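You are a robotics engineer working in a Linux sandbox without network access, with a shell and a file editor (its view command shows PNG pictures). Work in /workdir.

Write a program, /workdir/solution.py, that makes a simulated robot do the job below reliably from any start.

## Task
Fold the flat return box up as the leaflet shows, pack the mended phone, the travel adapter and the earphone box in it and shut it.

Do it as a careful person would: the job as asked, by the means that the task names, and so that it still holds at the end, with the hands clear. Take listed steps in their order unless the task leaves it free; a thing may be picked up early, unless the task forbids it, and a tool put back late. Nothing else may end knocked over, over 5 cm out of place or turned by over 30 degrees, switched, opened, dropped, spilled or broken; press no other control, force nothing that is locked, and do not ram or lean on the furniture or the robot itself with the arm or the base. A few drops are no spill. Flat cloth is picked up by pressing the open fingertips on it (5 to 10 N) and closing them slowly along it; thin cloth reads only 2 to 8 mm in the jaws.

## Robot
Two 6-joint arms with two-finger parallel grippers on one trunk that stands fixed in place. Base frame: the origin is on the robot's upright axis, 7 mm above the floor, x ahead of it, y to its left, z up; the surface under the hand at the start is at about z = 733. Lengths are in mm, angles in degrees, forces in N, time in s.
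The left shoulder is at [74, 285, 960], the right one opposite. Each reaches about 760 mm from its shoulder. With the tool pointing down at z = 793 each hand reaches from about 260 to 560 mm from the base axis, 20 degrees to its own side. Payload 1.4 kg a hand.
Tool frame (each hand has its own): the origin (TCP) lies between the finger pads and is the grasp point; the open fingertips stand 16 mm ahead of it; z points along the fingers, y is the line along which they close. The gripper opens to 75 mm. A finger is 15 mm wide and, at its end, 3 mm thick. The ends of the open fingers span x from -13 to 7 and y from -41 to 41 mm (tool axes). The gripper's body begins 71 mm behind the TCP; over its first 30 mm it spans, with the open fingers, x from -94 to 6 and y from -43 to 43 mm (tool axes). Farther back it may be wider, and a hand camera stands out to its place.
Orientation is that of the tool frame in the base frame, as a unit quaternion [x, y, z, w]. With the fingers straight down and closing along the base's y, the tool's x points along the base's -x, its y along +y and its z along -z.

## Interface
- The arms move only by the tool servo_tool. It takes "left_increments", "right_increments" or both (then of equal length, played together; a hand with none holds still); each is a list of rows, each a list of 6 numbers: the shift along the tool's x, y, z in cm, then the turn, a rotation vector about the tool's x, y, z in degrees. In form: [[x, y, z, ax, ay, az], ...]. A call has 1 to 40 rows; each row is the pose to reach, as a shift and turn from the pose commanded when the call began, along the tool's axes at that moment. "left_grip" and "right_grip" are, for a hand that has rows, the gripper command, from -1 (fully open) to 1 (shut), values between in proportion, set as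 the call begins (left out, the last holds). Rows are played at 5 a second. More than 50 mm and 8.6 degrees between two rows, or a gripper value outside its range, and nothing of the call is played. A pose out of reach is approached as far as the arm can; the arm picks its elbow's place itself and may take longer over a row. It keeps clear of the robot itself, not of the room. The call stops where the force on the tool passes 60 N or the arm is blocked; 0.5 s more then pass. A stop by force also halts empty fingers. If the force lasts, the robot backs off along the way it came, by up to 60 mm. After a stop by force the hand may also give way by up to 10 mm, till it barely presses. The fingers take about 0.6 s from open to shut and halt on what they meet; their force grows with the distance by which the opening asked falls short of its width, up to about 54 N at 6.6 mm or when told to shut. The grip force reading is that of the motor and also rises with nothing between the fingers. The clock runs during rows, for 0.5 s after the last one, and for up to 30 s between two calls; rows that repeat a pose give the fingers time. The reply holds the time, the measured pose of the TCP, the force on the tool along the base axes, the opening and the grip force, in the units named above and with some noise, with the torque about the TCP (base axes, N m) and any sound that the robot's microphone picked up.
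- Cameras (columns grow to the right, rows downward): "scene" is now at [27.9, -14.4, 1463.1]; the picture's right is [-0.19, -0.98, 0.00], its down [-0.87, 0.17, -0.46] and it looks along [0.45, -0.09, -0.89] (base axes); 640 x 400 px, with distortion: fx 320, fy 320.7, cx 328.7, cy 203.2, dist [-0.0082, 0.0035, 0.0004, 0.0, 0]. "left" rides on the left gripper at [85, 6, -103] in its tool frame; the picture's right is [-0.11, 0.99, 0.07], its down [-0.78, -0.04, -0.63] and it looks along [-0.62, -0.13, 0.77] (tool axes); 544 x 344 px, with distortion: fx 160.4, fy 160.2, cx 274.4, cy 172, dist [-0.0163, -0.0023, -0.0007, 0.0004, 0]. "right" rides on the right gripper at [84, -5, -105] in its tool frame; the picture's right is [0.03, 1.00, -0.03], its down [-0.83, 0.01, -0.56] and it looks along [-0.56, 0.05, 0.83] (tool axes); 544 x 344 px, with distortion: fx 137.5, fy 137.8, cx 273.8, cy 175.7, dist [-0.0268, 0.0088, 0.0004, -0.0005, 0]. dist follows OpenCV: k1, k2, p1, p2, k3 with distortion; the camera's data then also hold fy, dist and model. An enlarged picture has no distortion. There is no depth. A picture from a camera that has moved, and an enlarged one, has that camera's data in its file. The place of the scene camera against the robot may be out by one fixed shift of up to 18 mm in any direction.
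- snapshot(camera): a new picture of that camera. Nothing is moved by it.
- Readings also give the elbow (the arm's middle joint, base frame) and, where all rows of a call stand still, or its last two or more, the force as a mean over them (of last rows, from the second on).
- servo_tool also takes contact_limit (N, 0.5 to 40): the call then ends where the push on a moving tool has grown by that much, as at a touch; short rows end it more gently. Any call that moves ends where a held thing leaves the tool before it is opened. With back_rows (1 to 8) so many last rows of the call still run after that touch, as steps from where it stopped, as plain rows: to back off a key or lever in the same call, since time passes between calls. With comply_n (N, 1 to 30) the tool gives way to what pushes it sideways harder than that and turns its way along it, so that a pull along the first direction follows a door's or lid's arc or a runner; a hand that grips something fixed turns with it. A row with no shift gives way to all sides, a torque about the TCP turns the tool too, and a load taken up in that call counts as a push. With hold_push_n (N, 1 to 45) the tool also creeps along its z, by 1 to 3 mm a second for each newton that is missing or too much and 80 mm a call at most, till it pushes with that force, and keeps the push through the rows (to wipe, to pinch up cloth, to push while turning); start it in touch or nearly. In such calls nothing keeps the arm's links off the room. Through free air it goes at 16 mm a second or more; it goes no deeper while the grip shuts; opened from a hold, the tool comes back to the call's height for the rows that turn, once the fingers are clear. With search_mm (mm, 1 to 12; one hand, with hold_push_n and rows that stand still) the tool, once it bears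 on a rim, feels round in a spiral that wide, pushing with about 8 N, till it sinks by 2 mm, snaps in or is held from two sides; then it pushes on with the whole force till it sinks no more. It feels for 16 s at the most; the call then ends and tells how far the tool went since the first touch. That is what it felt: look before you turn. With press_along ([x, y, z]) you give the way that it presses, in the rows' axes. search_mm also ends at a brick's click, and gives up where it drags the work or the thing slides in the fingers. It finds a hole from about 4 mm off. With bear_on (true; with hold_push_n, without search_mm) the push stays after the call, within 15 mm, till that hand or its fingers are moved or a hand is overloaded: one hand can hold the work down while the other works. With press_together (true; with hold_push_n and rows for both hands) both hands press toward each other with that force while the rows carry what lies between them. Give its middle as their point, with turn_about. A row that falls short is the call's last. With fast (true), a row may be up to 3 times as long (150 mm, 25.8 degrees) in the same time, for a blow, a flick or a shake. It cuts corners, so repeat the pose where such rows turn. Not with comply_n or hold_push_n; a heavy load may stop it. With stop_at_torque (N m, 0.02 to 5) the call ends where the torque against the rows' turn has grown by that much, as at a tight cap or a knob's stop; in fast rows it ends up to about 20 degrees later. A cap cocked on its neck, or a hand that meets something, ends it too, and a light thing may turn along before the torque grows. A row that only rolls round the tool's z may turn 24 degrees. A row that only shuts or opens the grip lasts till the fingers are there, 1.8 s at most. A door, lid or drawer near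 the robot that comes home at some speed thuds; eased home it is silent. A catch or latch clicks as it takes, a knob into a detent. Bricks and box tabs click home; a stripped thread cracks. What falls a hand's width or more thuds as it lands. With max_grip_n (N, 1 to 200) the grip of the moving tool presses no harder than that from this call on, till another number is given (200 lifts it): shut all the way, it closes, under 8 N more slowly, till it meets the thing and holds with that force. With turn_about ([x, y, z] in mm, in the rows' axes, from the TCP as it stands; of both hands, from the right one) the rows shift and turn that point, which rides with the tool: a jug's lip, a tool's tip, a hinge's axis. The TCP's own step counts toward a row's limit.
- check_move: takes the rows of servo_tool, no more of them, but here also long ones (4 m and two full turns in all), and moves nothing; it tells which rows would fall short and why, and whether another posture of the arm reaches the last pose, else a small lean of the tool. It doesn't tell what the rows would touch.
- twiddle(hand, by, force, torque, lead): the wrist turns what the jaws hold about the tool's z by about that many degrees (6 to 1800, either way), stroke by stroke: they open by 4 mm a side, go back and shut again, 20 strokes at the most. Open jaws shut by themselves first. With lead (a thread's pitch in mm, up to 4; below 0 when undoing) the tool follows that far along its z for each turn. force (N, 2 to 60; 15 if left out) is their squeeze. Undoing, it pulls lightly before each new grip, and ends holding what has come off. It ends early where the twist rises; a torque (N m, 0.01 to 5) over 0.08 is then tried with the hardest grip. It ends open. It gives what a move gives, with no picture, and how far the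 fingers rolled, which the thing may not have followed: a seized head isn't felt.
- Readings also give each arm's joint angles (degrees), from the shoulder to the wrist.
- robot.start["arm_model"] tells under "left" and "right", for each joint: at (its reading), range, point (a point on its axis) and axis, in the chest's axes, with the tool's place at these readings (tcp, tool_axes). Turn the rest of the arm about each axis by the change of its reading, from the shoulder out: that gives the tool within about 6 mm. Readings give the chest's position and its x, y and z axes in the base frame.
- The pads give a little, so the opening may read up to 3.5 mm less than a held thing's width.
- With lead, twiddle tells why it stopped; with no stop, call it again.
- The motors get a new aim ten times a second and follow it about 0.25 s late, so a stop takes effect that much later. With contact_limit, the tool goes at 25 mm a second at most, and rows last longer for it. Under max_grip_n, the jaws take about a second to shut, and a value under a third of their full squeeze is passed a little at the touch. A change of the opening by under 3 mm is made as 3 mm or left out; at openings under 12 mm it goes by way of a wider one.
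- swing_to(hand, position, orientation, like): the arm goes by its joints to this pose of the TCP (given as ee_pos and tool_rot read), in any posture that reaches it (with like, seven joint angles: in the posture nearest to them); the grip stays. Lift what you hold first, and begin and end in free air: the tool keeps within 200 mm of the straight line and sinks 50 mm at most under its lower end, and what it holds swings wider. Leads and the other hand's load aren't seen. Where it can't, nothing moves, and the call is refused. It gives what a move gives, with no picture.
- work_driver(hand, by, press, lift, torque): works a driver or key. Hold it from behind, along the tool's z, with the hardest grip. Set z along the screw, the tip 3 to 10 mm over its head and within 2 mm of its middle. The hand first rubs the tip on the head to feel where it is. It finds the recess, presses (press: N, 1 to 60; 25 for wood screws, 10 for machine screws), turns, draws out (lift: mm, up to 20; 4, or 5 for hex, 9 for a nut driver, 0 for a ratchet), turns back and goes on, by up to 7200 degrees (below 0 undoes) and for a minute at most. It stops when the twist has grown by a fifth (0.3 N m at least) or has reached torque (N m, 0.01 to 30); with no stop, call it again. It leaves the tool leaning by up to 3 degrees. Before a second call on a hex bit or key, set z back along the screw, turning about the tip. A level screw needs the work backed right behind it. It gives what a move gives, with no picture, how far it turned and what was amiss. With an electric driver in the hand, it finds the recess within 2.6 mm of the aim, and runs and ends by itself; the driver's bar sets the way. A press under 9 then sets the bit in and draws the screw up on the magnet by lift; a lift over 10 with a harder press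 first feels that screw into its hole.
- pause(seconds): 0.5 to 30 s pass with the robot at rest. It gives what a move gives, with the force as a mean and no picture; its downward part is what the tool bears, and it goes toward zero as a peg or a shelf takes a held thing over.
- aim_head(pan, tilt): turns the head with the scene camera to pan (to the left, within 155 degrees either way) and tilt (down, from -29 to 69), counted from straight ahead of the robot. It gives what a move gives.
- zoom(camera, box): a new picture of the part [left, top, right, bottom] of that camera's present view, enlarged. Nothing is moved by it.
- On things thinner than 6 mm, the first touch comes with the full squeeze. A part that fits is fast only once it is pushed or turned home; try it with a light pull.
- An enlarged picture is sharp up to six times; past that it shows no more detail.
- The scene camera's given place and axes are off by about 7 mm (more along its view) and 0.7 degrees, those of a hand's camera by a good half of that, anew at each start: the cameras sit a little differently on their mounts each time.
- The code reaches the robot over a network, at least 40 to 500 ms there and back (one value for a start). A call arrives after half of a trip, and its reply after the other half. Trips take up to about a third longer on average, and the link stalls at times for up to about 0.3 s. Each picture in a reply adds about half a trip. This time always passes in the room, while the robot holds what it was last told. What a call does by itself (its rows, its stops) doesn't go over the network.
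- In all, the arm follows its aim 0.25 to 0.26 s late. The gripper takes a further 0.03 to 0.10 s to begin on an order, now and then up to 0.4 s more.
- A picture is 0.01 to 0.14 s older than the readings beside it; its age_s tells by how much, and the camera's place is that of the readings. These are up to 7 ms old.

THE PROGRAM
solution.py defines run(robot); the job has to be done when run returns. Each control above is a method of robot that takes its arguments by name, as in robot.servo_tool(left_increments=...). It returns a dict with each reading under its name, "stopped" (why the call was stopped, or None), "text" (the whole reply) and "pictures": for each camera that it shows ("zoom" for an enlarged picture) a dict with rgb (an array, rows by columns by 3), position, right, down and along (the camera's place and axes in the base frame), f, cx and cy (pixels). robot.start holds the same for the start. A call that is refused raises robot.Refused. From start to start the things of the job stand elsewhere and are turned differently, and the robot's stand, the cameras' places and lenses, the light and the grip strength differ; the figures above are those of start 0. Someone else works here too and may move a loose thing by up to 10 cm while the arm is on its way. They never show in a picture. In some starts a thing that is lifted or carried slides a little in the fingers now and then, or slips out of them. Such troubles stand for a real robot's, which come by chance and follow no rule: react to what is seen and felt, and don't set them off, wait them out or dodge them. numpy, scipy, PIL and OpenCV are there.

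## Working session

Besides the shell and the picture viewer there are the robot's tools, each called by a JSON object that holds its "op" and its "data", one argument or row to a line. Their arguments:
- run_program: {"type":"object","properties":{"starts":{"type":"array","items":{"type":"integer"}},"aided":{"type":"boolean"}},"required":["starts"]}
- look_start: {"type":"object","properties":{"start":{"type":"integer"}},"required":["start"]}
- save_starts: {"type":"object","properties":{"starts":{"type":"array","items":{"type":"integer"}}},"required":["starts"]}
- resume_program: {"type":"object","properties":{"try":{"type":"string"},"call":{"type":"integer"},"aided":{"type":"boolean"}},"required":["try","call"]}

Start 0 reads:
t: 0.0
left_ee_pos: [269.3, 26.3, 970.3]
left_tool_rot: [0.007, 1.0, -0.005, -0.004]
left_force: [0.6, 0.1, 0.1]
left_moment: [0.02, 0.02, -0.02]
left_width: 74.9
left_grip_force: 0.1
left_joint angles: [47.0, 22.3, 0.0, 80.0, 77.5, 89.4, 46.2]
left_elbow: [142.0, 212.1, 1204.1]
right_ee_pos: [344.1, -242.3, 943.1]
right_tool_rot: [-0.002, 1.0, 0.001, 0.0]
right_force: [0.3, 0.2, 0.0]
right_moment: [-0.01, -0.01, 0.03]
right_width: 74.9
right_grip_force: 0.1
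right_joint angles: [9.9, 13.8, 0.0, 97.5, 68.7, 89.9, 9.7]
right_elbow: [141.9, -285.9, 1215.9]
chest position: [-0.1, -0.1, 959.7]
chest axes: [[1.0, 0.0, 0.0], [0.0, 1.0, 0.0], [0.0, 0.0, 1.0]]
head pan, tilt: [-11.0, 62.9]
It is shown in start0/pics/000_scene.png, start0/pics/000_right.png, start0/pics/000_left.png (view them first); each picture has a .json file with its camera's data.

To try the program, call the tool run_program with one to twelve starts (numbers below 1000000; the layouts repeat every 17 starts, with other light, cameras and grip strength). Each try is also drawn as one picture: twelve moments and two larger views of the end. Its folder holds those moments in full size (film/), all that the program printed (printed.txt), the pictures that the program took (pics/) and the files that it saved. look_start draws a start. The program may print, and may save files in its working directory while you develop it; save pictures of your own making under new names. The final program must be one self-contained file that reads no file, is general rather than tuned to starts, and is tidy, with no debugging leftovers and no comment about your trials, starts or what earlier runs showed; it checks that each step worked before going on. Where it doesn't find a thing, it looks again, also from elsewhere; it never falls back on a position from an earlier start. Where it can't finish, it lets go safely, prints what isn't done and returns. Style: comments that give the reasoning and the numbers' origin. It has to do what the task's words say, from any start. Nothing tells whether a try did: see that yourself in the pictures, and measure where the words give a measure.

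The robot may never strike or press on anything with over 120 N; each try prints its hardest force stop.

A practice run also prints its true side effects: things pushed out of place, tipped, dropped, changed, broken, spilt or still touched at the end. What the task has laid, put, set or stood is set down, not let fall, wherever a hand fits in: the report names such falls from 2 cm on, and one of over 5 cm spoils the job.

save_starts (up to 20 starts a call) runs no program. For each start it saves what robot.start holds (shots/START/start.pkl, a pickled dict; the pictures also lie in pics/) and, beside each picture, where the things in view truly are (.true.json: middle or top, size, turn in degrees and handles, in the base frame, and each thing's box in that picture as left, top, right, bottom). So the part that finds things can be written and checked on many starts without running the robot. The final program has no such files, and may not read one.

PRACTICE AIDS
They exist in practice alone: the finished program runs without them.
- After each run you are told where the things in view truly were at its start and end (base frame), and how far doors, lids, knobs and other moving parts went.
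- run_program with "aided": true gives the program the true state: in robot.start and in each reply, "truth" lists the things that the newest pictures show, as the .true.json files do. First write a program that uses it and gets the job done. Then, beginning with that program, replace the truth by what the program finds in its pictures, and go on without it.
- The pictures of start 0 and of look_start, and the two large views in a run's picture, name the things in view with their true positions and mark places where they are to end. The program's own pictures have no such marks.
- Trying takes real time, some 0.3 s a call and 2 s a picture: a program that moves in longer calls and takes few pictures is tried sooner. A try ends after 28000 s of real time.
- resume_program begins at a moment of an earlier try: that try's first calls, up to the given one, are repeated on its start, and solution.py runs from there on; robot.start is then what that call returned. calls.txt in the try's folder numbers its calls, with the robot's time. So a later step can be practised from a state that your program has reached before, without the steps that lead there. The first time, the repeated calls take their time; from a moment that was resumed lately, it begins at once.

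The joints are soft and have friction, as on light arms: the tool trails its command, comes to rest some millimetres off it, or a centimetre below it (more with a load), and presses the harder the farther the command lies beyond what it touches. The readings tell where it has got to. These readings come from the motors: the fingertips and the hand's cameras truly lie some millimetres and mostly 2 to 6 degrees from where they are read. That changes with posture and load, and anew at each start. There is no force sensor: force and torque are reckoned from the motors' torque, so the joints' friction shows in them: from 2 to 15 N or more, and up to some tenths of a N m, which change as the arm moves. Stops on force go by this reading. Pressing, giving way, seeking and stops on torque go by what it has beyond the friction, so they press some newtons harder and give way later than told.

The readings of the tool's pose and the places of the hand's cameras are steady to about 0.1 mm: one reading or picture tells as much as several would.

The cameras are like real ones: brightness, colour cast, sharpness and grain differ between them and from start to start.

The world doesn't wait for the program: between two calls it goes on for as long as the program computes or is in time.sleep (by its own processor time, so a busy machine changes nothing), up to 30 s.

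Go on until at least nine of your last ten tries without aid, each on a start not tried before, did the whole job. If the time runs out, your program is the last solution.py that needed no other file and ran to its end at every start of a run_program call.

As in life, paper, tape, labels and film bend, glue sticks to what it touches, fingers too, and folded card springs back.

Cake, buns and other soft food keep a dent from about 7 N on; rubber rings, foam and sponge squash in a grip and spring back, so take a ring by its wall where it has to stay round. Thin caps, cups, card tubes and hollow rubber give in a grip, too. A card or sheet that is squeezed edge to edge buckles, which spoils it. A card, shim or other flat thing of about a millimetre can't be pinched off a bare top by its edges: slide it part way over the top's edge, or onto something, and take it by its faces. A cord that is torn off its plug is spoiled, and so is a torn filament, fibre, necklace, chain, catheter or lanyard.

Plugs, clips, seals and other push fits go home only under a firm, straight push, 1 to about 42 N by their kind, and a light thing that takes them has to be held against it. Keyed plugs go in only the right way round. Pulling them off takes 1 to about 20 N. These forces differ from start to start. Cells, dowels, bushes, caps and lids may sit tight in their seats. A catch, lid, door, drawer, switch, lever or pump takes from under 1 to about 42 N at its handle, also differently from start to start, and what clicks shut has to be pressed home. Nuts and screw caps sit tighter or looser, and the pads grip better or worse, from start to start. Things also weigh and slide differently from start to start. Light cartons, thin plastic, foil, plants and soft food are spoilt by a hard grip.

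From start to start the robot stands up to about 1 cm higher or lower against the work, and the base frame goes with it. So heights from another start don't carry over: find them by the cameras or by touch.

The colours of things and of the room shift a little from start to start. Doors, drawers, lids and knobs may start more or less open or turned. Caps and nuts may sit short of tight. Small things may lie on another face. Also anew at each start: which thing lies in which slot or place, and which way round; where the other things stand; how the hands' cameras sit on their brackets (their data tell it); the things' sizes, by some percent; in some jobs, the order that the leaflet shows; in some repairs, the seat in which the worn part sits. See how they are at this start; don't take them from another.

```bash
cd /workdir; ls -laR . | head -50; cat start0/pics/*.json
```

```text
.:
total 16
drwxr-xr-x  4 agent agent 4096 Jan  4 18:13 .
drwxr-xr-x 22 root  root  4096 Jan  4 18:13 ..
drwxr-xr-x  2 agent agent 4096 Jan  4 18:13 pics
drwxr-xr-x  3 agent agent 4096 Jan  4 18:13 start0

./pics:
total 8
drwxr-xr-x 2 agent agent 4096 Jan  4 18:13 .
drwxr-xr-x 4 agent agent 4096 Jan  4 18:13 ..

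./start0:
total 12
drwxr-xr-x 3 agent agent 4096 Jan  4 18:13 .
drwxr-xr-x 4 agent agent 4096 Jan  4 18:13 ..
drwxr-xr-x 2 agent agent 4096 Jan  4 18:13 pics

./start0/pics:
total 916
drwxr-xr-x 2 agent agent   4096 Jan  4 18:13 .
drwxr-xr-x 3 agent agent   4096 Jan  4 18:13 ..
-rw-r--r-- 1 agent agent    274 Jan  1  1970 000_left.json
-rw-r--r-- 1 agent agent 269788 Jan  1  1970 000_left.png
-rw-r--r-- 1 agent agent    275 Jan  1  1970 000_right.json
-rw-r--r-- 1 agent agent 289707 Jan  1  1970 000_right.png
-rw-r--r-- 1 agent agent    270 Jan  1  1970 000_scene.json
-rw-r--r-- 1 agent agent 352430 Jan  1  1970 000_scene.png
{"position": [185.6, 35.8, 1073.6], "right": [0.1223, 0.989, -0.0837], "down": [0.78, -0.0436, 0.6243], "along": [0.6136, -0.1416, -0.7767], "f": 160.4, "cx": 274.4, "cy": 172.0, "fy": 160.2, "dist": [-0.0163, -0.0023, -0.0007, 0.0004, 0], "model": "radial", "age_s": 0.033}{"position": [260.4, -247.5, 1048.8], "right": [-0.0368, 0.9987, 0.035], "down": [0.8285, 0.0108, 0.5599], "along": [0.5587, 0.0495, -0.8278], "f": 137.5, "cx": 273.8, "cy": 175.7, "fy": 137.8, "dist": [-0.0268, 0.0088, 0.0004, -0.0005, 0], "model": "radial", "age_s": 0.051}{"position": [27.9, -14.4, 1463.1], "right": [-0.1908, -0.9816, 0.0], "down": [-0.8736, 0.1698, -0.4561], "along": [0.4477, -0.087, -0.8899], "f": 320.0, "cx": 328.7, "cy": 203.2, "fy": 320.7, "dist": [-0.0082, 0.0035, 0.0004, 0.0, 0], "model": "radial", "age_s": 0.023}
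```

View /workdir/start0/pics/000_scene.png

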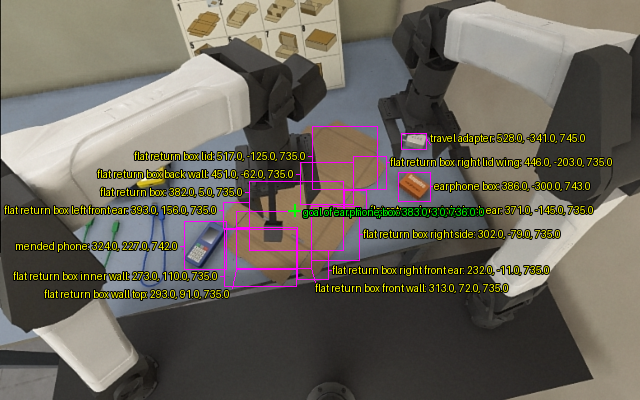

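View /workdir/start0/pics/000_right.png

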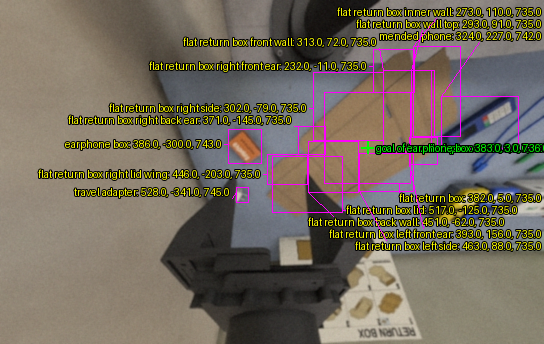

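View /workdir/start0/pics/000_left.png

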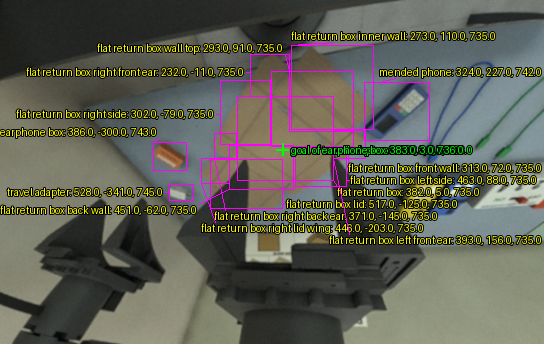

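{"op": "save_starts", "data": {
  "starts": [0,1,2,3,4,5,6,7,8,9,10,11,12,13,14,15,16]
}}

```text
shots/0: start.pkl, pics/000_scene.true.json, pics/000_right.true.json, pics/000_left.true.json
shots/1: start.pkl, pics/000_scene.true.json, pics/000_right.true.json, pics/000_left.true.json
shots/2: start.pkl, pics/000_scene.true.json, pics/000_right.true.json, pics/000_left.true.json
shots/3: start.pkl, pics/000_scene.true.json, pics/000_right.true.json, pics/000_left.true.json
shots/4: start.pkl, pics/000_scene.true.json, pics/000_right.true.json, pics/000_left.true.json
shots/5: start.pkl, pics/000_scene.true.json, pics/000_right.true.json, pics/000_left.true.json
shots/6: start.pkl, pics/000_scene.true.json, pics/000_right.true.json, pics/000_left.true.json
shots/7: start.pkl, pics/000_scene.true.json, pics/000_right.true.json, pics/000_left.true.json
shots/8: start.pkl, pics/000_scene.true.json, pics/000_right.true.json, pics/000_left.true.json
shots/9: start.pkl, pics/000_scene.true.json, pics/000_right.true.json, pics/000_left.true.json
shots/10: start.pkl, pics/000_scene.true.json, pics/000_right.true.json, pics/000_left.true.json
shots/11: start.pkl, pics/000_scene.true.json, pics/000_right.true.json, pics/000_left.true.json
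shots/12: start.pkl, pics/000_scene.true.json, pics/000_right.true.json, pics/000_left.true.json
shots/13: start.pkl, pics/000_scene.true.json, pics/000_right.true.json, pics/000_left.true.json
shots/14: start.pkl, pics/000_scene.true.json, pics/000_right.true.json, pics/000_left.true.json
shots/15: start.pkl, pics/000_scene.true.json, pics/000_right.true.json, pics/000_left.true.json
shots/16: start.pkl, pics/000_scene.true.json, pics/000_right.true.json, pics/000_left.true.json
```

```bash
cd /workdir; cat shots/0/pics/000_scene.true.json; echo; python3 -c "
import pickle
d=pickle.load(open('shots/0/start.pkl','rb'))
for k,v in d.items():
    if k!='pictures': print(k,':',v)
    else:
        for c,p in v.items(): print(c,{a:(b if a!='rgb' else b.shape) for a,b in p.items()})
"; nproc; free -g; python3 -V; pip list 2>/dev/null
```

```text
{"time_s": 0.0, "things": [{"name": "flat return box", "centre": [382.0, 5.0, 735.0], "size": [183.0, 143.0, 3.0], "yaw": -134.0, "tilt": 0, "foot_top_z": [733.0, 736.0], "box": [249, 181, 343, 250]}, {"name": "mended phone", "centre": [324.0, 227.0, 742.0], "size": [107.0, 45.0, 18.0], "yaw": 143.0, "tilt": 0, "foot_top_z": [733.0, 751.0], "box": [184, 221, 226, 269]}, {"name": "flat return box inside", "top": [383.0, 3.0, 736.0], "size": [156.0, 106.0], "yaw": -134.0}, {"name": "travel adapter", "centre": [528.0, -341.0, 745.0], "size": [67.0, 37.0, 23.0], "yaw": 60.0, "tilt": 0, "foot_top_z": [733.0, 756.0], "box": [401, 133, 426, 149]}, {"name": "earphone box", "centre": [386.0, -300.0, 743.0], "size": [65.0, 45.0, 19.0], "yaw": -143.0, "tilt": 0, "foot_top_z": [733.0, 752.0], "box": [398, 172, 430, 201]}, {"name": "flat return box right back ear", "centre": [371.0, -145.0, 735.0], "handles": [[389.0, -157.0, 735.0]], "moves": "turns",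 "axis": [-0.69, -0.72, 0.0], "pivot": [350.0, -127.0, 735.0], "now": 0.0, "shut_open": [90.0, 0.0], "box": [344, 190, 366, 215]}, {"name": "flat return box right lid wing", "centre": [446.0, -203.0, 735.0], "handles": [[444.0, -222.0, 735.0]], "moves": "turns", "axis": [-0.72, 0.69, 0.0], "pivot": [457.0, -188.0, 735.0], "now": 0.0, "shut_open": [90.0, 0.0], "box": [353, 156, 386, 189]}, {"name": "flat return box right front ear", "centre": [232.0, -11.0, 735.0], "handles": [[218.0, 8.0, 735.0]], "moves": "turns", "axis": [0.69, 0.72, 0.0], "pivot": [252.0, -32.0, 735.0], "now": -0.0, "shut_open": [90.0, 0.0], "box": [297, 250, 328, 279]}, {"name": "flat return box front wall", "centre": [313.0, 72.0, 735.0], "moves": "turns", "axis": [0.69, 0.72, 0.0], "pivot": [331.0, 54.0, 735.0], "now": -0.0, "shut_open": [90.0, 0.0], "box": [236, 211, 311, 268]}, {"name": "flat return box wall top", "centre": [293.0, 91.0, 735.0], "moves": "turns", "axis": [0.69, 0.72, 0.0], "pivot": [295.0, 88.0, 735.0], "now": -0.0, "shut_open": [90.0, 0.0], "box": [236, 227, 297, 269]}, {"name": "flat return box inner wall", "centre": [273.0, 110.0, 735.0], "handles": [[262.0, 121.0, 735.0]], "moves": "turns", "axis": [0.69, 0.72, 0.0], "pivot": [291.0, 93.0, 735.0], "now": -0.0, "shut_open": [90.0, 0.0], "box": [224, 229, 296, 286]}, {"name": "flat return box right side", "centre": [302.0, -79.0, 735.0], "moves": "turns", "axis": [-0.72, 0.69, 0.0], "pivot": [319.0, -61.0, 735.0], "now": 0.0, "shut_open": [90.0, 0.0], "box": [311, 206, 359, 260]}, {"name": "flat return box lid", "centre": [517.0, -125.0, 735.0], "moves": "turns", "axis": [-0.69, -0.72, 0.0], "pivot": [469.0, -79.0, 735.0], "now": -0.0, "shut_open": [90.0, 0.0], "box": [312, 126, 377, 189]}, {"name": "flat return box back wall",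 "centre": [451.0, -62.0, 735.0], "moves": "turns", "axis": [-0.69, -0.72, 0.0], "pivot": [434.0, -45.0, 735.0], "now": -0.0, "shut_open": [90.0, 0.0], "box": [300, 162, 353, 204]}, {"name": "flat return box left front ear", "centre": [393.0, 156.0, 735.0], "handles": [[369.0, 164.0, 735.0]], "moves": "turns", "axis": [0.69, 0.72, 0.0], "pivot": [414.0, 136.0, 735.0], "now": -0.0, "shut_open": [90.0, 0.0], "box": [223, 202, 249, 228]}, {"name": "flat return box left side", "centre": [463.0, 88.0, 735.0], "moves": "turns", "axis": [0.72, -0.69, 0.0], "pivot": [446.0, 70.0, 735.0], "now": 0.0, "shut_open": [90.0, 0.0]}]}
stopped : None
text : t: 0.0
left_ee_pos: [269.3, 26.3, 970.3]
left_tool_rot: [0.007, 1.0, -0.005, -0.004]
left_force: [0.6, 0.1, 0.1]
left_moment: [0.02, 0.02, -0.02]
left_width: 74.9
left_grip_force: 0.1
left_joint angles: [47.0, 22.3, 0.0, 80.0, 77.5, 89.4, 46.2]
left_elbow: [142.0, 212.1, 1204.1]
right_ee_pos: [344.1, -242.3, 943.1]
right_tool_rot: [-0.002, 1.0, 0.001, 0.0]
right_force: [0.3, 0.2, 0.0]
right_moment: [-0.01, -0.01, 0.03]
right_width: 74.9
right_grip_force: 0.1
right_joint angles: [9.9, 13.8, 0.0, 97.5, 68.7, 89.9, 9.7]
right_elbow: [141.9, -285.9, 1215.9]
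chest position: [-0.1, -0.1, 959.7]
chest axes: [[1.0, 0.0, 0.0], [0.0, 1.0, 0.0], [0.0, 0.0, 1.0]]
head pan, tilt: [-11.0, 62.9]
t : 0.0
left_ee_pos : [269.3, 26.3, 970.3]
left_tool_rot : [0.007, 1.0, -0.005, -0.004]
left_force : [0.6, 0.1, 0.1]
left_moment : [0.02, 0.02, -0.02]
left_width : 74.9
left_grip_force : 0.1
left_joint angles : [47.0, 22.3, 0.0, 80.0, 77.5, 89.4, 46.2]
left_elbow : [142.0, 212.1, 1204.1]
right_ee_pos : [344.1, -242.3, 943.1]
right_tool_rot : [-0.002, 1.0, 0.001, 0.0]
right_force : [0.3, 0.2, 0.0]
right_moment : [-0.01, -0.01, 0.03]
right_width : 74.9
right_grip_force : 0.1
right_joint angles : [9.9, 13.8, 0.0, 97.5, 68.7, 89.9, 9.7]
right_elbow : [141.9, -285.9, 1215.9]
chest position : [-0.1, -0.1, 959.7]
chest axes : [[1.0, 0.0, 0.0], [0.0, 1.0, 0.0], [0.0, 0.0, 1.0]]
head pan, tilt : [-11.0, 62.9]
scene {'position': array([  27.9,  -14.4, 1463.1]), 'right': array([-0.1908, -0.9816,  0.    ]), 'down': array([-0.8736,  0.1698, -0.4561]), 'along': array([ 0.4477, -0.087 , -0.8899]), 'f': 320.0, 'cx': 328.7, 'cy': 203.2, 'fy': 320.7, 'dist': array([-0.0082,  0.0035,  0.0004,  0.    ,  0.    ]), 'model': 'radial', 'age_s': 0.023, 'rgb': (400, 640, 3)}
right {'position': array([ 260.4, -247.5, 1048.8]), 'right': array([-0.0368,  0.9987,  0.035 ]), 'down': array([0.8285, 0.0108, 0.5599]), 'along': array([ 0.5587,  0.0495, -0.8278]), 'f': 137.5, 'cx': 273.8, 'cy': 175.7, 'fy': 137.8, 'dist': array([-0.0268,  0.0088,  0.0004, -0.0005,  0.    ]), 'model': 'radial', 'age_s': 0.051, 'rgb': (344, 544, 3)}
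left {'position': array([ 185.6,   35.8, 1073.6]), 'right': array([ 0.1223,  0.989 , -0.0837]), 'down': array([ 0.78  , -0.0436,  0.6243]), 'along': array([ 0.6136, -0.1416, -0.7767]), 'f': 160.4, 'cx': 274.4, 'cy': 172.0, 'fy': 160.2, 'dist': array([-0.0163, -0.0023, -0.0007,  0.0004,  0.    ]), 'model': 'radial', 'age_s': 0.033, 'rgb': (344, 544, 3)}
arm_model : {'left': {'at': [47.0, 22.35, 0.0, 80.01, 77.48, 89.36, 46.24], 'range': [[-148.0, 173.0], [-88.0, 118.0], [0.0, 0.0], [2.0, 175.0], [-88.0, 88.0], [2.0, 178.0], [-118.0, 118.0]], 'point': [[60.0, 300.0, -40.9], [73.6, 285.4, 0.0], [73.6, 285.4, 0.0], [142.1, 211.9, 244.2], [314.1, 27.5, 250.3], [341.2, -1.5, 176.4], [314.0, 27.1, 141.0]], 'axis': [[0.0, 0.0, -1.0], [0.7313, 0.6821, 0.0], [0.0, 0.0, 0.0], [0.7313, 0.6821, 0.0], [0.7313, 0.6821, 0.0], [0.6821, -0.7313, 0.0028], [0.0063, 0.0097, 0.9999]], 'slides': [False, False, False, False, False, False, False], 'tcp': [269.2, 26.4, 10.3], 'tool_axes': [[-0.9999, 0.0132, 0.0062], [0.0131, 0.9999, -0.0098], [-0.0063, -0.0097, -0.9999]]}, 'right': {'at': [9.93, 13.79, 0.0, 97.48, 68.69, 89.9, 9.71], 'range': [[-148.0, 173.0], [-88.0, 118.0], [0.0, 0.0], [2.0, 175.0], [-88.0, 88.0], [2.0, 178.0], [-118.0, 118.0]], 'point': [[60.0, -300.0, -40.9], [79.7, -296.5, 0.0], [79.7, -296.5, 0.0], [141.7, -285.7, 256.4], [388.0, -242.6, 223.4], [427.0, -235.8, 149.4], [388.1, -242.5, 114.1]], 'axis': [[0.0, 0.0, 1.0], [-0.1724, 0.985, 0.0], [0.0, 0.0, 0.0], [-0.1724, 0.985, 0.0], [-0.1724, 0.985, 0.0], [-0.985, -0.1724, -0.0005], [0.0002, 0.0019, -1.0]], 'slides': [False, False, False, False, False, False, False], 'tcp': [344.1, -242.4, -16.9], 'tool_axes': [[-1.0, -0.0038, -0.0002], [-0.0038, 1.0, 0.0019], [0.0002, 0.0019, -1.0]]}}
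2
               total        used        free      shared  buff/cache   available
Mem:               3           0           3           0           0           3
Swap:              0           0           0
Python 3.13.15
```

```bash
cd /workdir; python3 -c "
from PIL import Image
for k in range(0,17,6):
    W=Image.new('RGB',(1920,800))
    for i in range(6):
        if k+i<17: W.paste(Image.open(f'shots/{k+i}/pics/000_scene.png'),((i%3)*640,(i//3)*400))
    W.save(f'pics/m{k}.png')
"
```

```text
(no output)
```

View /workdir/pics/m0.png

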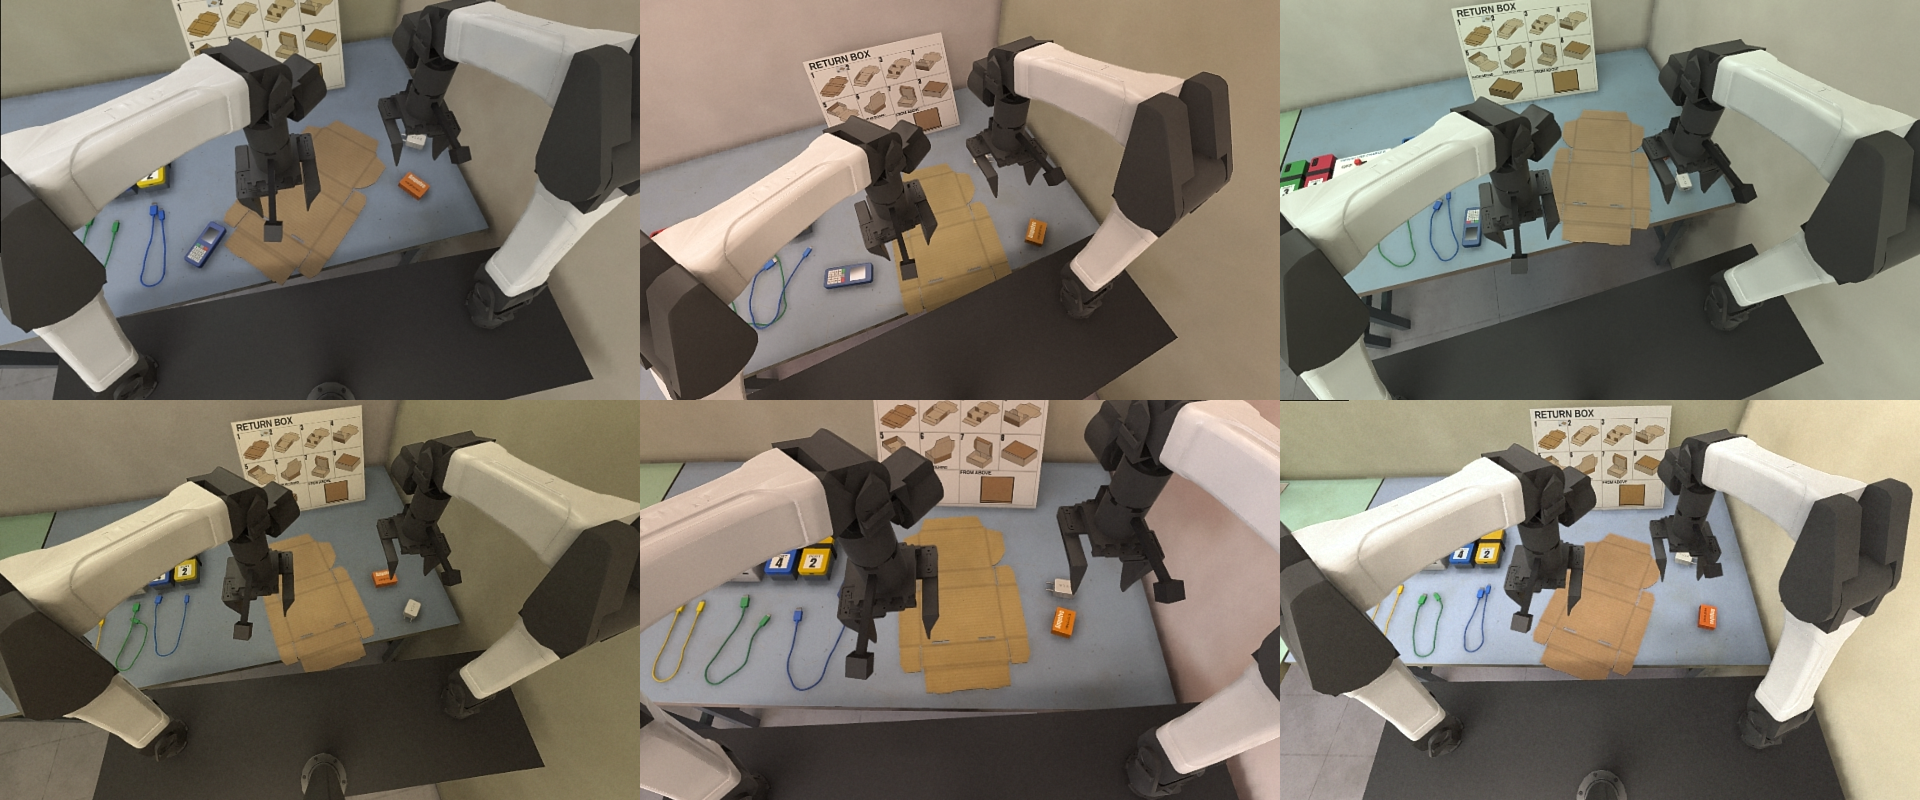

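View /workdir/pics/m6.png

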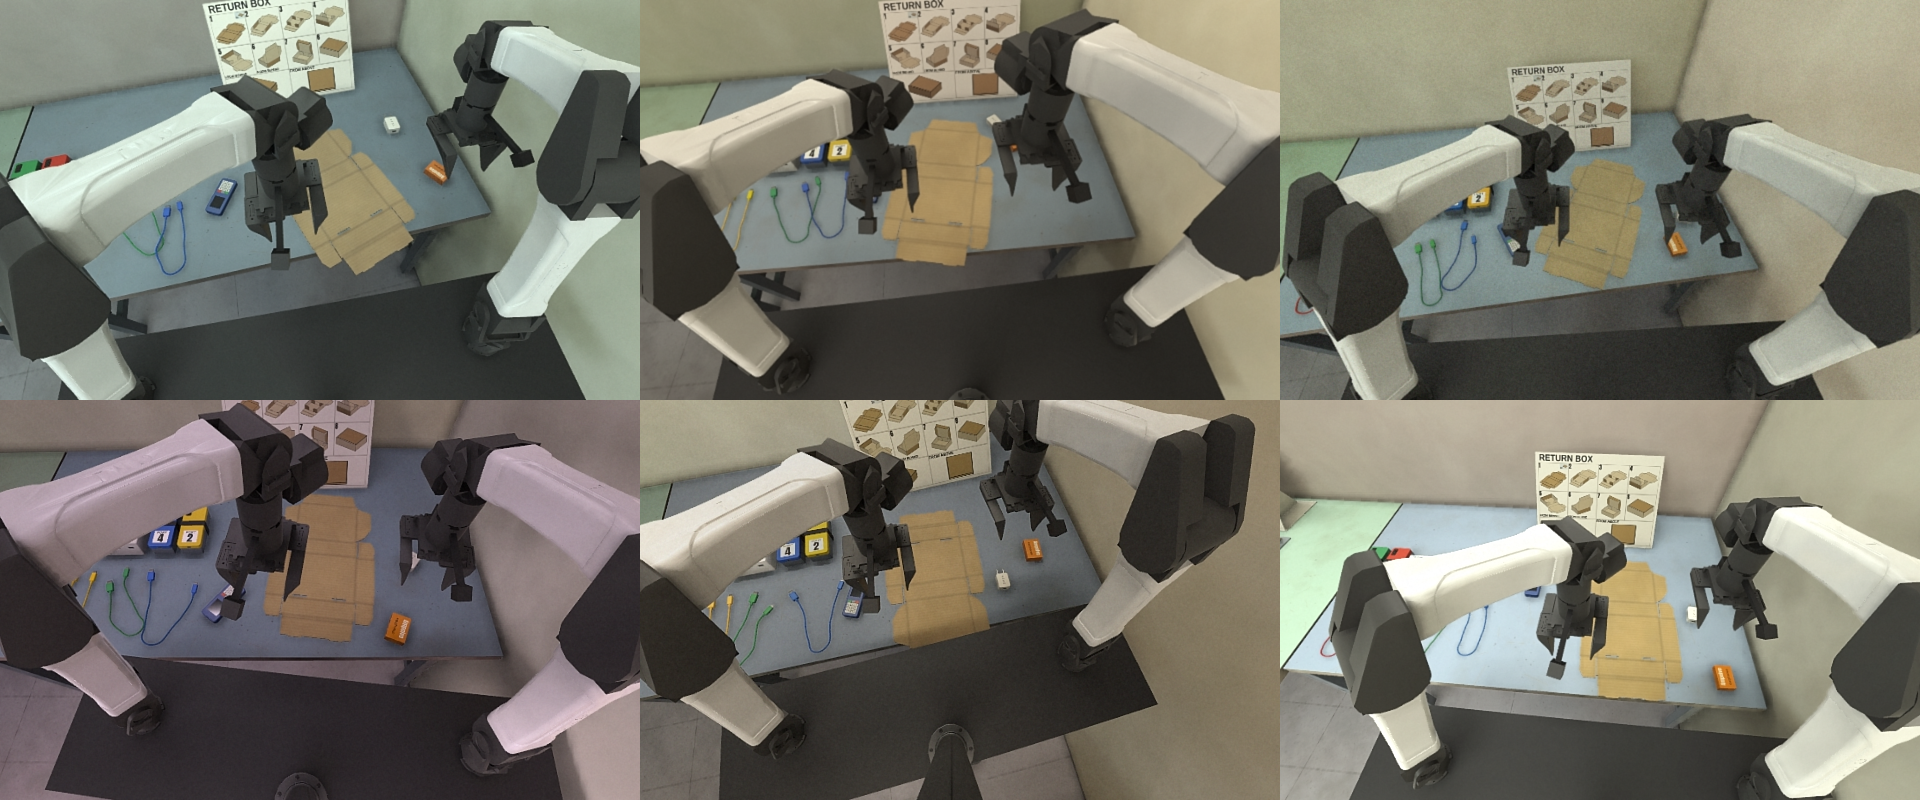

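View /workdir/pics/m12.png

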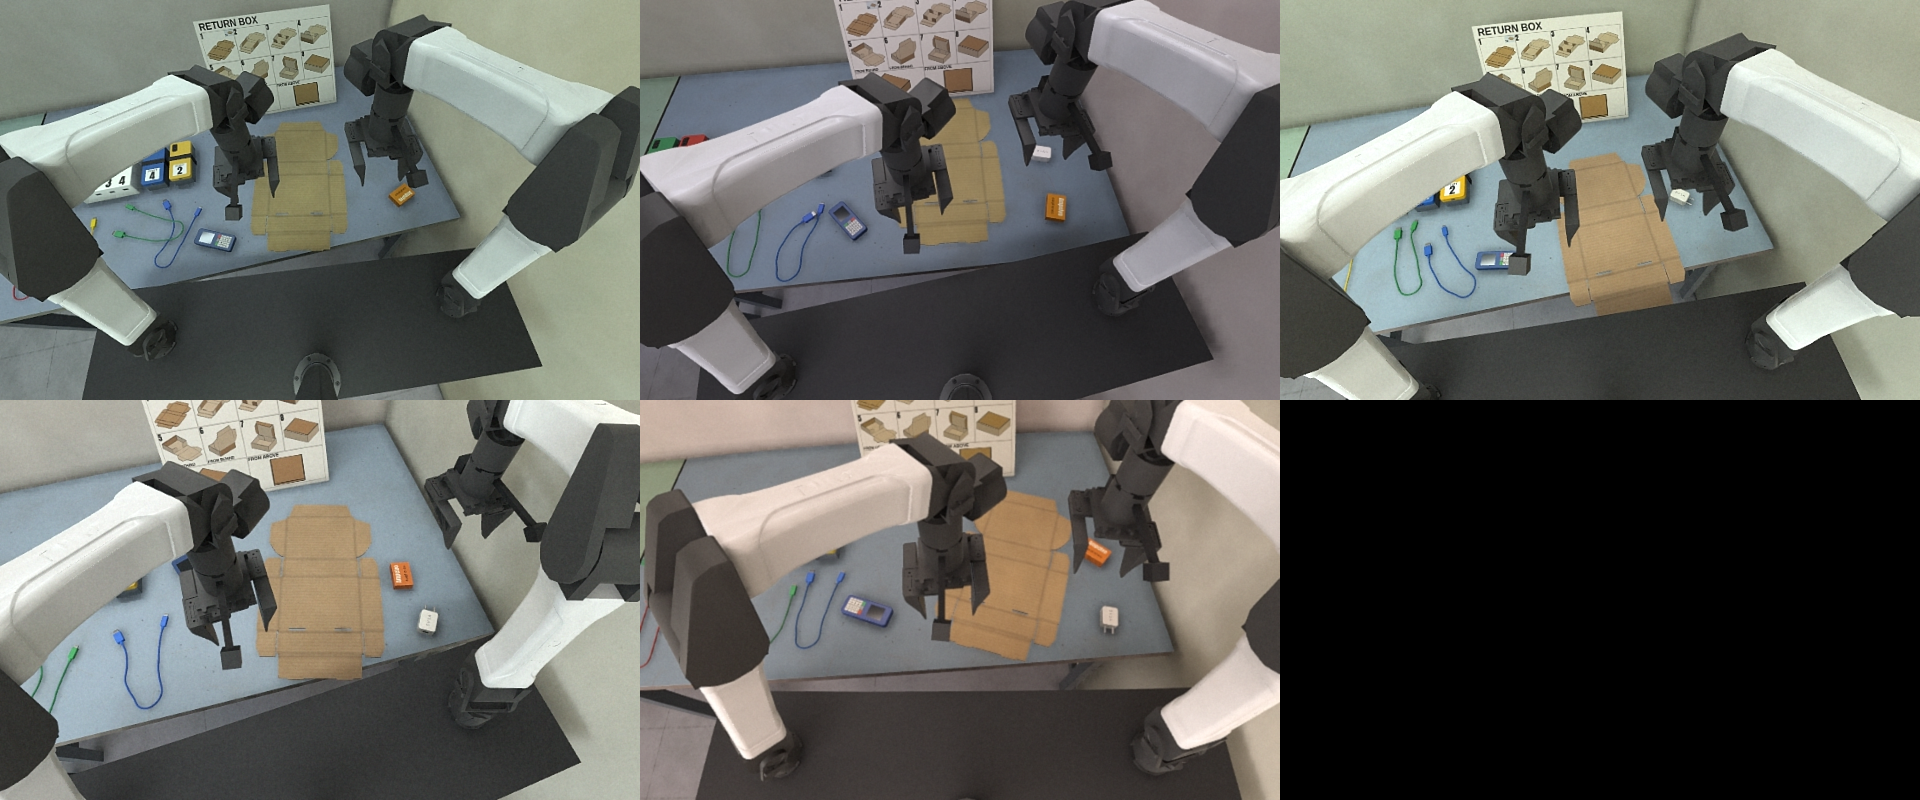

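```bash
cd /workdir; cat > tr.py <<'E'
import json,pickle,numpy as np,sys
def truth(s):
    T={}
    for c in ['scene','left','right']:
        for t in json.load(open(f'shots/{s}/pics/000_{c}.true.json'))['things']:
            T[t['name']]=t
    return T
if __name__=='__main__':
  names=set()
  for s in map(int,sys.argv[1:]):
    T=truth(s); names|=set(T)
    o=[str(s)]
    for n in ['flat return box','flat return box inside','mended phone','travel adapter','earphone box']:
        t=T.get(n)
        o.append('-' if t is None else ' '.join(str(int(v)) for v in t.get('centre',[]))+' s'+'x'.join(str(int(v)) for v in t['size'])+' y%d'%t['yaw'])
    print(' | '.join(o))
  print(names)
E
python3 tr.py $(seq 0 16)
cat > solution.py <<'E'
import numpy as np, pickle
from scipy.spatial.transform import Rotation as R
def run(robot):
    s=robot.start
    print([m for m in dir(robot) if not m.startswith('_')])
    L=[[0,2.5*i,0,0,0,0] for i in range(1,15)]
    Rr=[[0.5*i,-1.0*i,-0.5*i,0,0,0] for i in range(1,15)]
    r=robot.servo_tool(left_increments=L,right_increments=Rr)
    print(r['text'], r.keys(), r['pictures'].keys())
    r=robot.snapshot(camera='scene')
    print(r.keys())
    print(r.get('truth'))
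    r=robot.zoom(camera='scene',box=[165,0,325,105])
    print(r['text'],{k:(v if k!='rgb' else v.shape) for k,v in r['pictures']['zoom'].items()})
    robot.zoom(camera='scene',box=[170,0,250,50])
    robot.zoom(camera='scene',box=[240,0,320,50])
    robot.zoom(camera='scene',box=[175,35,255,85])
    robot.zoom(camera='scene',box=[240,30,320,80])
    robot.zoom(camera='scene',box=[240,95,400,255])
    robot.zoom(camera='scene',box=[260,100,380,180])
    r=robot.zoom(camera='scene',box=[260,170,380,250])
    print(r['text'])
E
```

```text
0 | 382 5 735 s183x143x3 y-134 |  s156x106 y-134 | 324 227 742 s107x45x18 y143 | 528 -341 745 s67x37x23 y60 | 386 -300 743 s65x45x19 y-143
1 | 310 -123 737 s183x143x3 y-98 |  s156x106 y-98 | 352 131 744 s118x49x18 y75 | 547 -345 746 s64x36x22 y-109 | 257 -358 746 s66x45x21 y-44
2 | 473 -197 738 s183x143x3 y-112 |  s156x106 y-112 | 441 160 746 s108x45x18 y-11 | 414 -424 747 s61x34x21 y-8 | 538 -420 748 s68x47x21 y22
3 | 366 -27 745 s183x143x3 y-77 |  s156x106 y-77 | 499 194 753 s117x49x18 y14 | 326 -303 755 s68x38x23 y145 | 449 -251 754 s68x47x22 y-85
4 | 418 -38 739 s183x143x3 y-88 |  s156x106 y-88 | 517 209 746 s106x45x17 y-16 | 469 -274 749 s68x38x23 y77 | 380 -263 748 s61x42x20 y-22
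5 | 364 8 745 s183x143x3 y-112 |  s156x106 y-112 | 567 168 752 s108x45x18 y152 | 549 -271 755 s67x37x23 y-110 | 350 -296 753 s63x43x20 y165
6 | 432 -137 743 s183x143x3 y-69 |  s156x106 y-69 | 506 188 749 s108x45x16 y-26 | 682 -329 753 s68x38x23 y2 | 479 -406 752 s62x42x21 y35
7 | 437 18 733 s183x143x3 y-103 |  s156x106 y-103 | 503 202 740 s105x44x17 y167 | 687 -179 742 s62x34x21 y-153 | 605 -236 741 s60x41x20 y-75
8 | 481 -49 745 s183x143x3 y-111 |  s156x106 y-111 | 455 188 753 s118x50x18 y-151 | 500 -334 755 s68x38x23 y76 | 405 -290 754 s65x45x19 y10
9 | 459 4 743 s183x143x3 y-90 |  s156x106 y-90 | 354 244 750 s117x49x16 y-31 | 520 -229 753 s67x37x23 y150 | 326 -193 753 s68x46x21 y164
10 | 434 -66 748 s183x143x3 y84 |  s156x106 y84 | 362 169 755 s104x43x17 y157 | 319 -244 757 s60x33x20 y-5 | 388 -363 757 s64x44x21 y171
11 | 421 -94 750 s183x143x3 y-89 |  s156x106 y-89 | 589 217 757 s110x46x18 y-1 | 514 -287 759 s63x35x21 y-6 | 317 -340 759 s61x42x20 y3
12 | 414 -1 746 s183x143x3 y-96 |  s156x106 y-96 | 294 243 752 s108x45x16 y-109 | 595 -258 755 s64x36x22 y-102 | 371 -306 754 s65x45x19 y121
13 | 441 -67 732 s183x143x3 y-99 |  s156x106 y-99 | 381 206 738 s108x45x16 y-147 | 469 -325 742 s68x38x23 y67 | 300 -314 740 s67x46x19 y157
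14 | 351 -86 748 s183x143x3 y-85 |  s156x106 y-85 | 350 209 755 s105x44x17 y-97 | 457 -282 757 s62x35x21 y-129 | 609 -266 758 s65x44x22 y-168
15 | 382 -148 746 s183x143x3 y-109 |  s156x106 y-109 | 547 120 752 s116x49x16 y-163 | 264 -360 756 s66x37x22 y-36 | 386 -351 754 s63x43x20 y-15
16 | 441 -94 749 s183x143x3 y-107 |  s156x106 y-107 | 368 223 756 s113x48x18 y71 | 338 -320 758 s62x34x21 y169 | 522 -320 757 s66x45x20 y-131
{'flat return box left side', 'flat return box left back ear', 'mended phone', 'flat return box wall top', 'flat return box left front ear', 'flat return box inner wall', 'travel adapter', 'blue charging lead', 'flat return box front wall', 'earphone box', 'flat return box right front ear', 'flat return box right lid wing', 'flat return box lid flap', 'flat return box', 'wide blue plug', 'flat return box right back ear', 'narrow blue plug', 'flat return box back wall', 'flat return box inside', 'flat return box left lid wing', 'flat return box lid', 'flat return box right side'}
```

{"op": "run_program", "data": {
  "starts": [2],
  "aided": true
}}

```text
start 2: the program ran to its end; ended at 4 s after 10 calls; force stops 0; side effects: none; picture: runs/002_start2/film.png
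truly, at the start (base frame, mm): flat return box middle [473.0, -197.0, 738.0], turned -112.0 degrees; mended phone middle [441.0, 160.0, 746.0], turned -11.0 degrees; flat return box inside top [474.0, -197.0, 740.0], turned -112.0 degrees; travel adapter middle [414.0, -424.0, 747.0], turned -8.0 degrees; earphone box middle [538.0, -420.0, 748.0], turned 22.0 degrees; flat return box right front ear middle [339.0, -269.0, 738.0], turned to -0.0 degrees (shut 90.0, open 0.0); flat return box left front ear middle [424.0, -53.0, 738.0], turned to -0.0 degrees (shut 90.0, open 0.0); flat return box inner wall middle [332.0, -141.0, 738.0], turned to -0.0 degrees (shut 90.0, open 0.0); flat return box wall top middle [357.0, -151.0, 738.0], turned to -0.0 degrees (shut 90.0, open 0.0); flat return box right side middle [430.0, -305.0, 738.0], turned to 0.0 degrees (shut 90.0, open 0.0); flat return box front wall middle [383.0, -161.0, 738.0], turned to -0.0 degrees (shut 90.0, open 0.0); flat return box left side middle [515.0, -89.0, 738.0], turned to 0.0 degrees (shut 90.0, open 0.0); blue charging lead middle [447.0, 238.0, 739.0]; flat return box right back ear middle [519.0, -340.0, 738.0], turned to 0.0 degrees (shut 90.0, open 0.0); flat return box back wall middle [562.0, -232.0, 738.0], turned to -0.0 degrees (shut 90.0, open 0.0); wide blue plug middle [537.0, 248.0, 741.0], turned -120.0 degrees
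truly, at the end (base frame, mm): flat return box middle [473.0, -197.0, 738.0], turned -112.0 degrees; mended phone middle [441.0, 160.0, 746.0], turned -11.0 degrees; flat return box inside top [474.0, -197.0, 740.0], turned -112.0 degrees; travel adapter middle [414.0, -424.0, 747.0], turned -8.0 degrees; earphone box middle [538.0, -420.0, 748.0], turned 22.0 degrees; green charging lead middle [458.0, 356.0, 739.0]; blue charging lead middle [447.0, 238.0, 739.0]; flat return box right front ear middle [339.0, -269.0, 738.0], turned to -0.0 degrees (shut 90.0, open 0.0); wide blue plug middle [537.0, 248.0, 741.0], turned -120.0 degrees; wide green plug middle [541.0, 413.0, 741.0], turned -87.0 degrees; narrow green plug middle [576.0, 321.0, 741.0], turned -108.0 degrees; narrow blue plug middle [561.0, 218.0, 741.0], turned -92.0 degrees; flat return box right side middle [430.0, -305.0, 738.0], turned to 0.0 degrees (shut 90.0, open 0.0); flat return box inner wall middle [332.0, -141.0, 738.0], turned to -0.0 degrees (shut 90.0, open 0.0); flat return box wall top middle [357.0, -151.0, 738.0], turned to -0.0 degrees (shut 90.0, open 0.0); flat return box front wall middle [383.0, -161.0, 738.0], turned to -0.0 degrees (shut 90.0, open 0.0)
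truly, parts that move: flat return box right front ear turns from 90 (shut) to 0 (open) degrees: -0 at the start, -0 to -0 on the way, -0 at the end; flat return box left front ear turns from 90 (shut) to 0 (open) degrees: -0 at the start, -0 to -0 on the way, -0 at the end; flat return box inner wall turns from 90 (shut) to 0 (open) degrees: -0 at the start, -0 to -0 on the way, -0 at the end; flat return box wall top turns from 90 (shut) to 0 (open) degrees: -0 at the start, -0 to -0 on the way, -0 at the end; flat return box right side turns from 90 (shut) to 0 (open) degrees: 0 at the start, 0 to 0 on the way, 0 at the end; flat return box front wall turns from 90 (shut) to 0 (open) degrees: -0 at the start, -0 to -0 on the way, -0 at the end; flat return box left side turns from 90 (shut) to 0 (open) degrees: 0 at the start, 0 to 0 on the way, 0 at the end; flat return box right back ear turns from 90 (shut) to 0 (open) degrees: 0 at the start, 0 to 0 on the way, 0 at the end
z': [737.0, 758.0]}, {'name': 'earphone box', 'centre': [538.0, -420.0, 748.0], 'size': [68.0, 47.0, 21.0], 'yaw': 22.0, 'tilt': 0, 'foot_top_z': [737.0, 758.0]}, {'name': 'green charging lead', 'centre': [458.0, 356.0, 739.0], 'corners': [[559.0, 327.0, 741.0], [522.0, 412.0, 741.0], [395.0, 363.0, 739.0], [396.0, 319.0, 739.0]], 'top_z': 741.0}, {'name': 'blue charging lead', 'centre': [447.0, 238.0, 739.0], 'corners': [[544.0, 219.0, 741.0], [521.0, 258.0, 741.0], [375.0, 245.0, 739.0], [381.0, 213.0, 739.0]], 'top_z': 741.0}, {'name': 'flat return box right front ear', 'centre': [339.0, -269.0, 738.0], 'handles': [[320.0, -256.0, 738.0]], 'moves': 'turns', 'axis': [0.37, 0.93, 0.0], 'pivot': [366.0, -280.0, 738.0], 'now': -0.0, 'shut_open': [90.0, 0.0]}, {'name': 'wide blue plug', 'centre':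 [537.0, 248.0, 741.0], 'size': [17.0, 9.0, 42.0], 'yaw': -120.0, 'tilt': 90, 'foot_top_z': [737.0, 746.0]}, {'name': 'wide green plug', 'centre': [541.0, 413.0, 741.0], 'size': [17.0, 9.0, 42.0], 'yaw': -87.0, 'tilt': 90, 'foot_top_z': [737.0, 746.0]}, {'name': 'narrow green plug', 'centre': [576.0, 321.0, 741.0], 'size': [12.0, 8.0, 40.0], 'yaw': -108.0, 'tilt': 90, 'foot_top_z': [737.0, 744.0]}, {'name': 'narrow blue plug', 'centre': [561.0, 218.0, 741.0], 'size': [12.0, 8.0, 40.0], 'yaw': -92.0, 'tilt': 90, 'foot_top_z': [737.0, 744.0]}, {'name': 'flat return box right side', 'centre': [430.0, -305.0, 738.0], 'moves': 'turns', 'axis': [-0.93, 0.37, 0.0], 'pivot': [439.0, -282.0, 738.0], 'now': 0.0, 'shut_open': [90.0, 0.0]}, {'name': 'flat return box inner wall', 'centre': [332.0, -141.0, 738.0], 'handles': [[317.0, -135.0, 738.0]], 'moves': 'turns', 'axis': [0.37, 0.93, 0.0], 'pivot': [354.0, -150.0, 738.0], 'now': -0.0, 'shut_open': [90.0, 0.0]}, {'name': 'flat return box wall top', 'centre': [357.0, -151.0, 738.0], 'moves': 'turns', 'axis': [0.37, 0.93, 0.0], 'pivot': [360.0, -152.0, 738.0], 'now': -0.0, 'shut_open': [90.0, 0.0]}, {'name': 'flat return box front wall', 'centre': [383.0, -161.0, 738.0], 'moves': 'turns', 'axis': [0.37, 0.93, 0.0], 'pivot': [406.0, -170.0, 738.0], 'now': -0.0, 'shut_open': [90.0, 0.0]}]
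3.54 times; it has an f, cx and cy of its own {'position': array([  32.8,  -24.7, 1469.5]), 'right': array([-0.2989, -0.9543,  0.    ]), 'down': array([-0.8106,  0.2539, -0.5277]), 'along': array([ 0.5036, -0.1578, -0.8494]), 'f': 1085.3, 'cx': 552.5, 'cy': 708.5, 'age_s': 0.02, 'rgb': (397, 640, 3)}
4.95 times; it has an f, cx and cy of its own
```

```bash
cd /workdir; ls -R runs/002_start2; cut -c1-600 runs/002_start2/printed.txt | head -40; cat runs/002_start2/calls.txt | cut -c1-200; python3 -c "
from PIL import Image
import glob
f=sorted(glob.glob('runs/002_start2/pics/*zoom*.png'));print(f)
W=Image.new('RGB',(1920,1000))
for i,x in enumerate(f[:5]): W.paste(Image.open(x),((i%3)*640,(i//3)*400))
W.save('pics/a.png')
W=Image.new('RGB',(1920,640))
for i,x in enumerate(f[5:]): W.paste(Image.open(x),((i%3)*640,(i//3)*400))
W.save('pics/b.png')
"
```

```text
runs/002_start2:
calls.txt
film
film.png
pics
printed.txt
solution.py

runs/002_start2/film:
00_0s.png
01_0s.png
02_0s.png
03_3s.png
04_3s.png
05_3s.png
06_3s.png
07_3s.png
08_3s.png
09_4s.png
10_4s.png
11_4s.png

runs/002_start2/pics:
000_left.json
000_left.png
000_right.json
000_right.png
000_scene.json
000_scene.png
002_scene.json
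002_scene.png
003_zoom.json
003_zoom.png
004_zoom.json
004_zoom.png
005_zoom.json
005_zoom.png
006_zoom.json
006_zoom.png
007_zoom.json
007_zoom.png
008_zoom.json
008_zoom.png
009_zoom.json
009_zoom.png
010_zoom.json
010_zoom.png
['Refused', 'start']
t: 3.0
left_ee_pos: [276.4, 312.4, 948.2]
left_tool_rot: [-0.006, 1.0, 0.005, -0.003]
left_force: [1.5, -1.1, 0.2]
left_moment: [-0.03, -0.06, -0.01]
left_width: 75.1
left_grip_force: 0.0
left_joint angles: [-2.5, -1.6, 0.0, 113.5, 68.4, 90.6, -1.8]
left_elbow: [72.9, 300.8, 1224.1]
right_ee_pos: [209.6, -402.6, 1024.7]
right_tool_rot: [0.002, 1.0, 0.004, -0.01]
right_force: [0.1, 0.5, -0.8]
right_moment: [-0.04, 0.02, 0.0]
right_width: 75.1
right_grip_force: 0.1
right_joint angles: [-27.9, -9.7, 0.0, 103.4, 87.4, 90.1, -27.6]
right_elbow: [38.1, -289.1, 1219.9]
right hand out of reach, approached as far as the arm can: row 12 (row 12: joint 4 at its end (1 is at the shoulder); short by 12.0 mm and 0.0 degrees)
left joints allow a turn about the tool's z of: [120.0, -130.0]
right joints allow a turn about the tool's z of: [90.0, -20.0]
chest position: [-0.0, 0.2, 959.8]
chest axes: [[1.0, 0.0, 0.0], [0.0, 1.0, 0.0], [0.0, 0.0, 1.0]]
head pan, tilt: [-17.4, 58.1] dict_keys(['stopped', 'text', 't', 'left_ee_pos', 'left_tool_rot', 'left_force', 'left_moment', 'left_width', 'left_grip_force', 'left_joint angles', 'left_elbow', 'right_ee_pos', 'right_tool_rot', 'right_force', 'right_moment', 'right_width', 'right_grip_force', 'right_joint angles', 'right_elbow', 'right hand out of reach, approached as far as the arm can', "left joints allow a turn about the tool's z of", "right joints allow a turn about the tool's z of", 'chest position', 'chest axes', 'head pan, tilt', 'truth', 'pictures']) dict_keys([])
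dict_keys(['stopped', 'text', 'taken', 'truth', 'pictures'])
[{'name': 'flat return box', 'centre': [473.0, -197.0, 738.0], 'size': [183.0, 143.0, 3.0], 'yaw': -112.0, 'tilt': 0, 'foot_top_z': [737.0, 740.0]}, {'name': 'mended phone', 'centre': [441.0, 160.0, 746.0], 'size': [108.0, 45.0, 18.0], 'yaw': -11.0, 'tilt': 0, 'foot_top_z': [737.0, 755.0]}, {'name': 'flat return box inside', 'top': [474.0, -197.0, 740.0], 'size': [156.0, 106.0], 'yaw': -112.0}, {'name': 'travel adapter', 'centre': [414.0, -424.0, 747.0], 'size': [61.0, 34.0, 21.0], 'yaw': -8.0, 'tilt': 0, 'foot_top_z': [737.0, 758.0]}, {'name': 'earphone box', 'centre': [538.0, -420.0, 748.0],
3.54 times; it has an f, cx and cy of its own {'position': array([  32.8,  -24.7, 1469.5]), 'right': array([-0.2989, -0.9543,  0.    ]), 'down': array([-0.8106,  0.2539, -0.5277]), 'along': array([ 0.5036, -0.1578, -0.8494]), 'f': 1085.3, 'cx': 552.5, 'cy': 708.5, 'age_s': 0.02, 'rgb': (397, 640, 3)}
4.95 times; it has an f, cx and cy of its own
1 3.0 s servo_tool
2 3.1 s snapshot
3 3.2 s zoom
4 3.3 s zoom
5 3.5 s zoom
6 3.6 s zoom
7 3.8 s zoom
8 3.9 s zoom
9 4.0 s zoom
10 4.2 s zoom
['runs/002_start2/pics/003_zoom.png', 'runs/002_start2/pics/004_zoom.png', 'runs/002_start2/pics/005_zoom.png', 'runs/002_start2/pics/006_zoom.png', 'runs/002_start2/pics/007_zoom.png', 'runs/002_start2/pics/008_zoom.png', 'runs/002_start2/pics/009_zoom.png', 'runs/002_start2/pics/010_zoom.png']
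```

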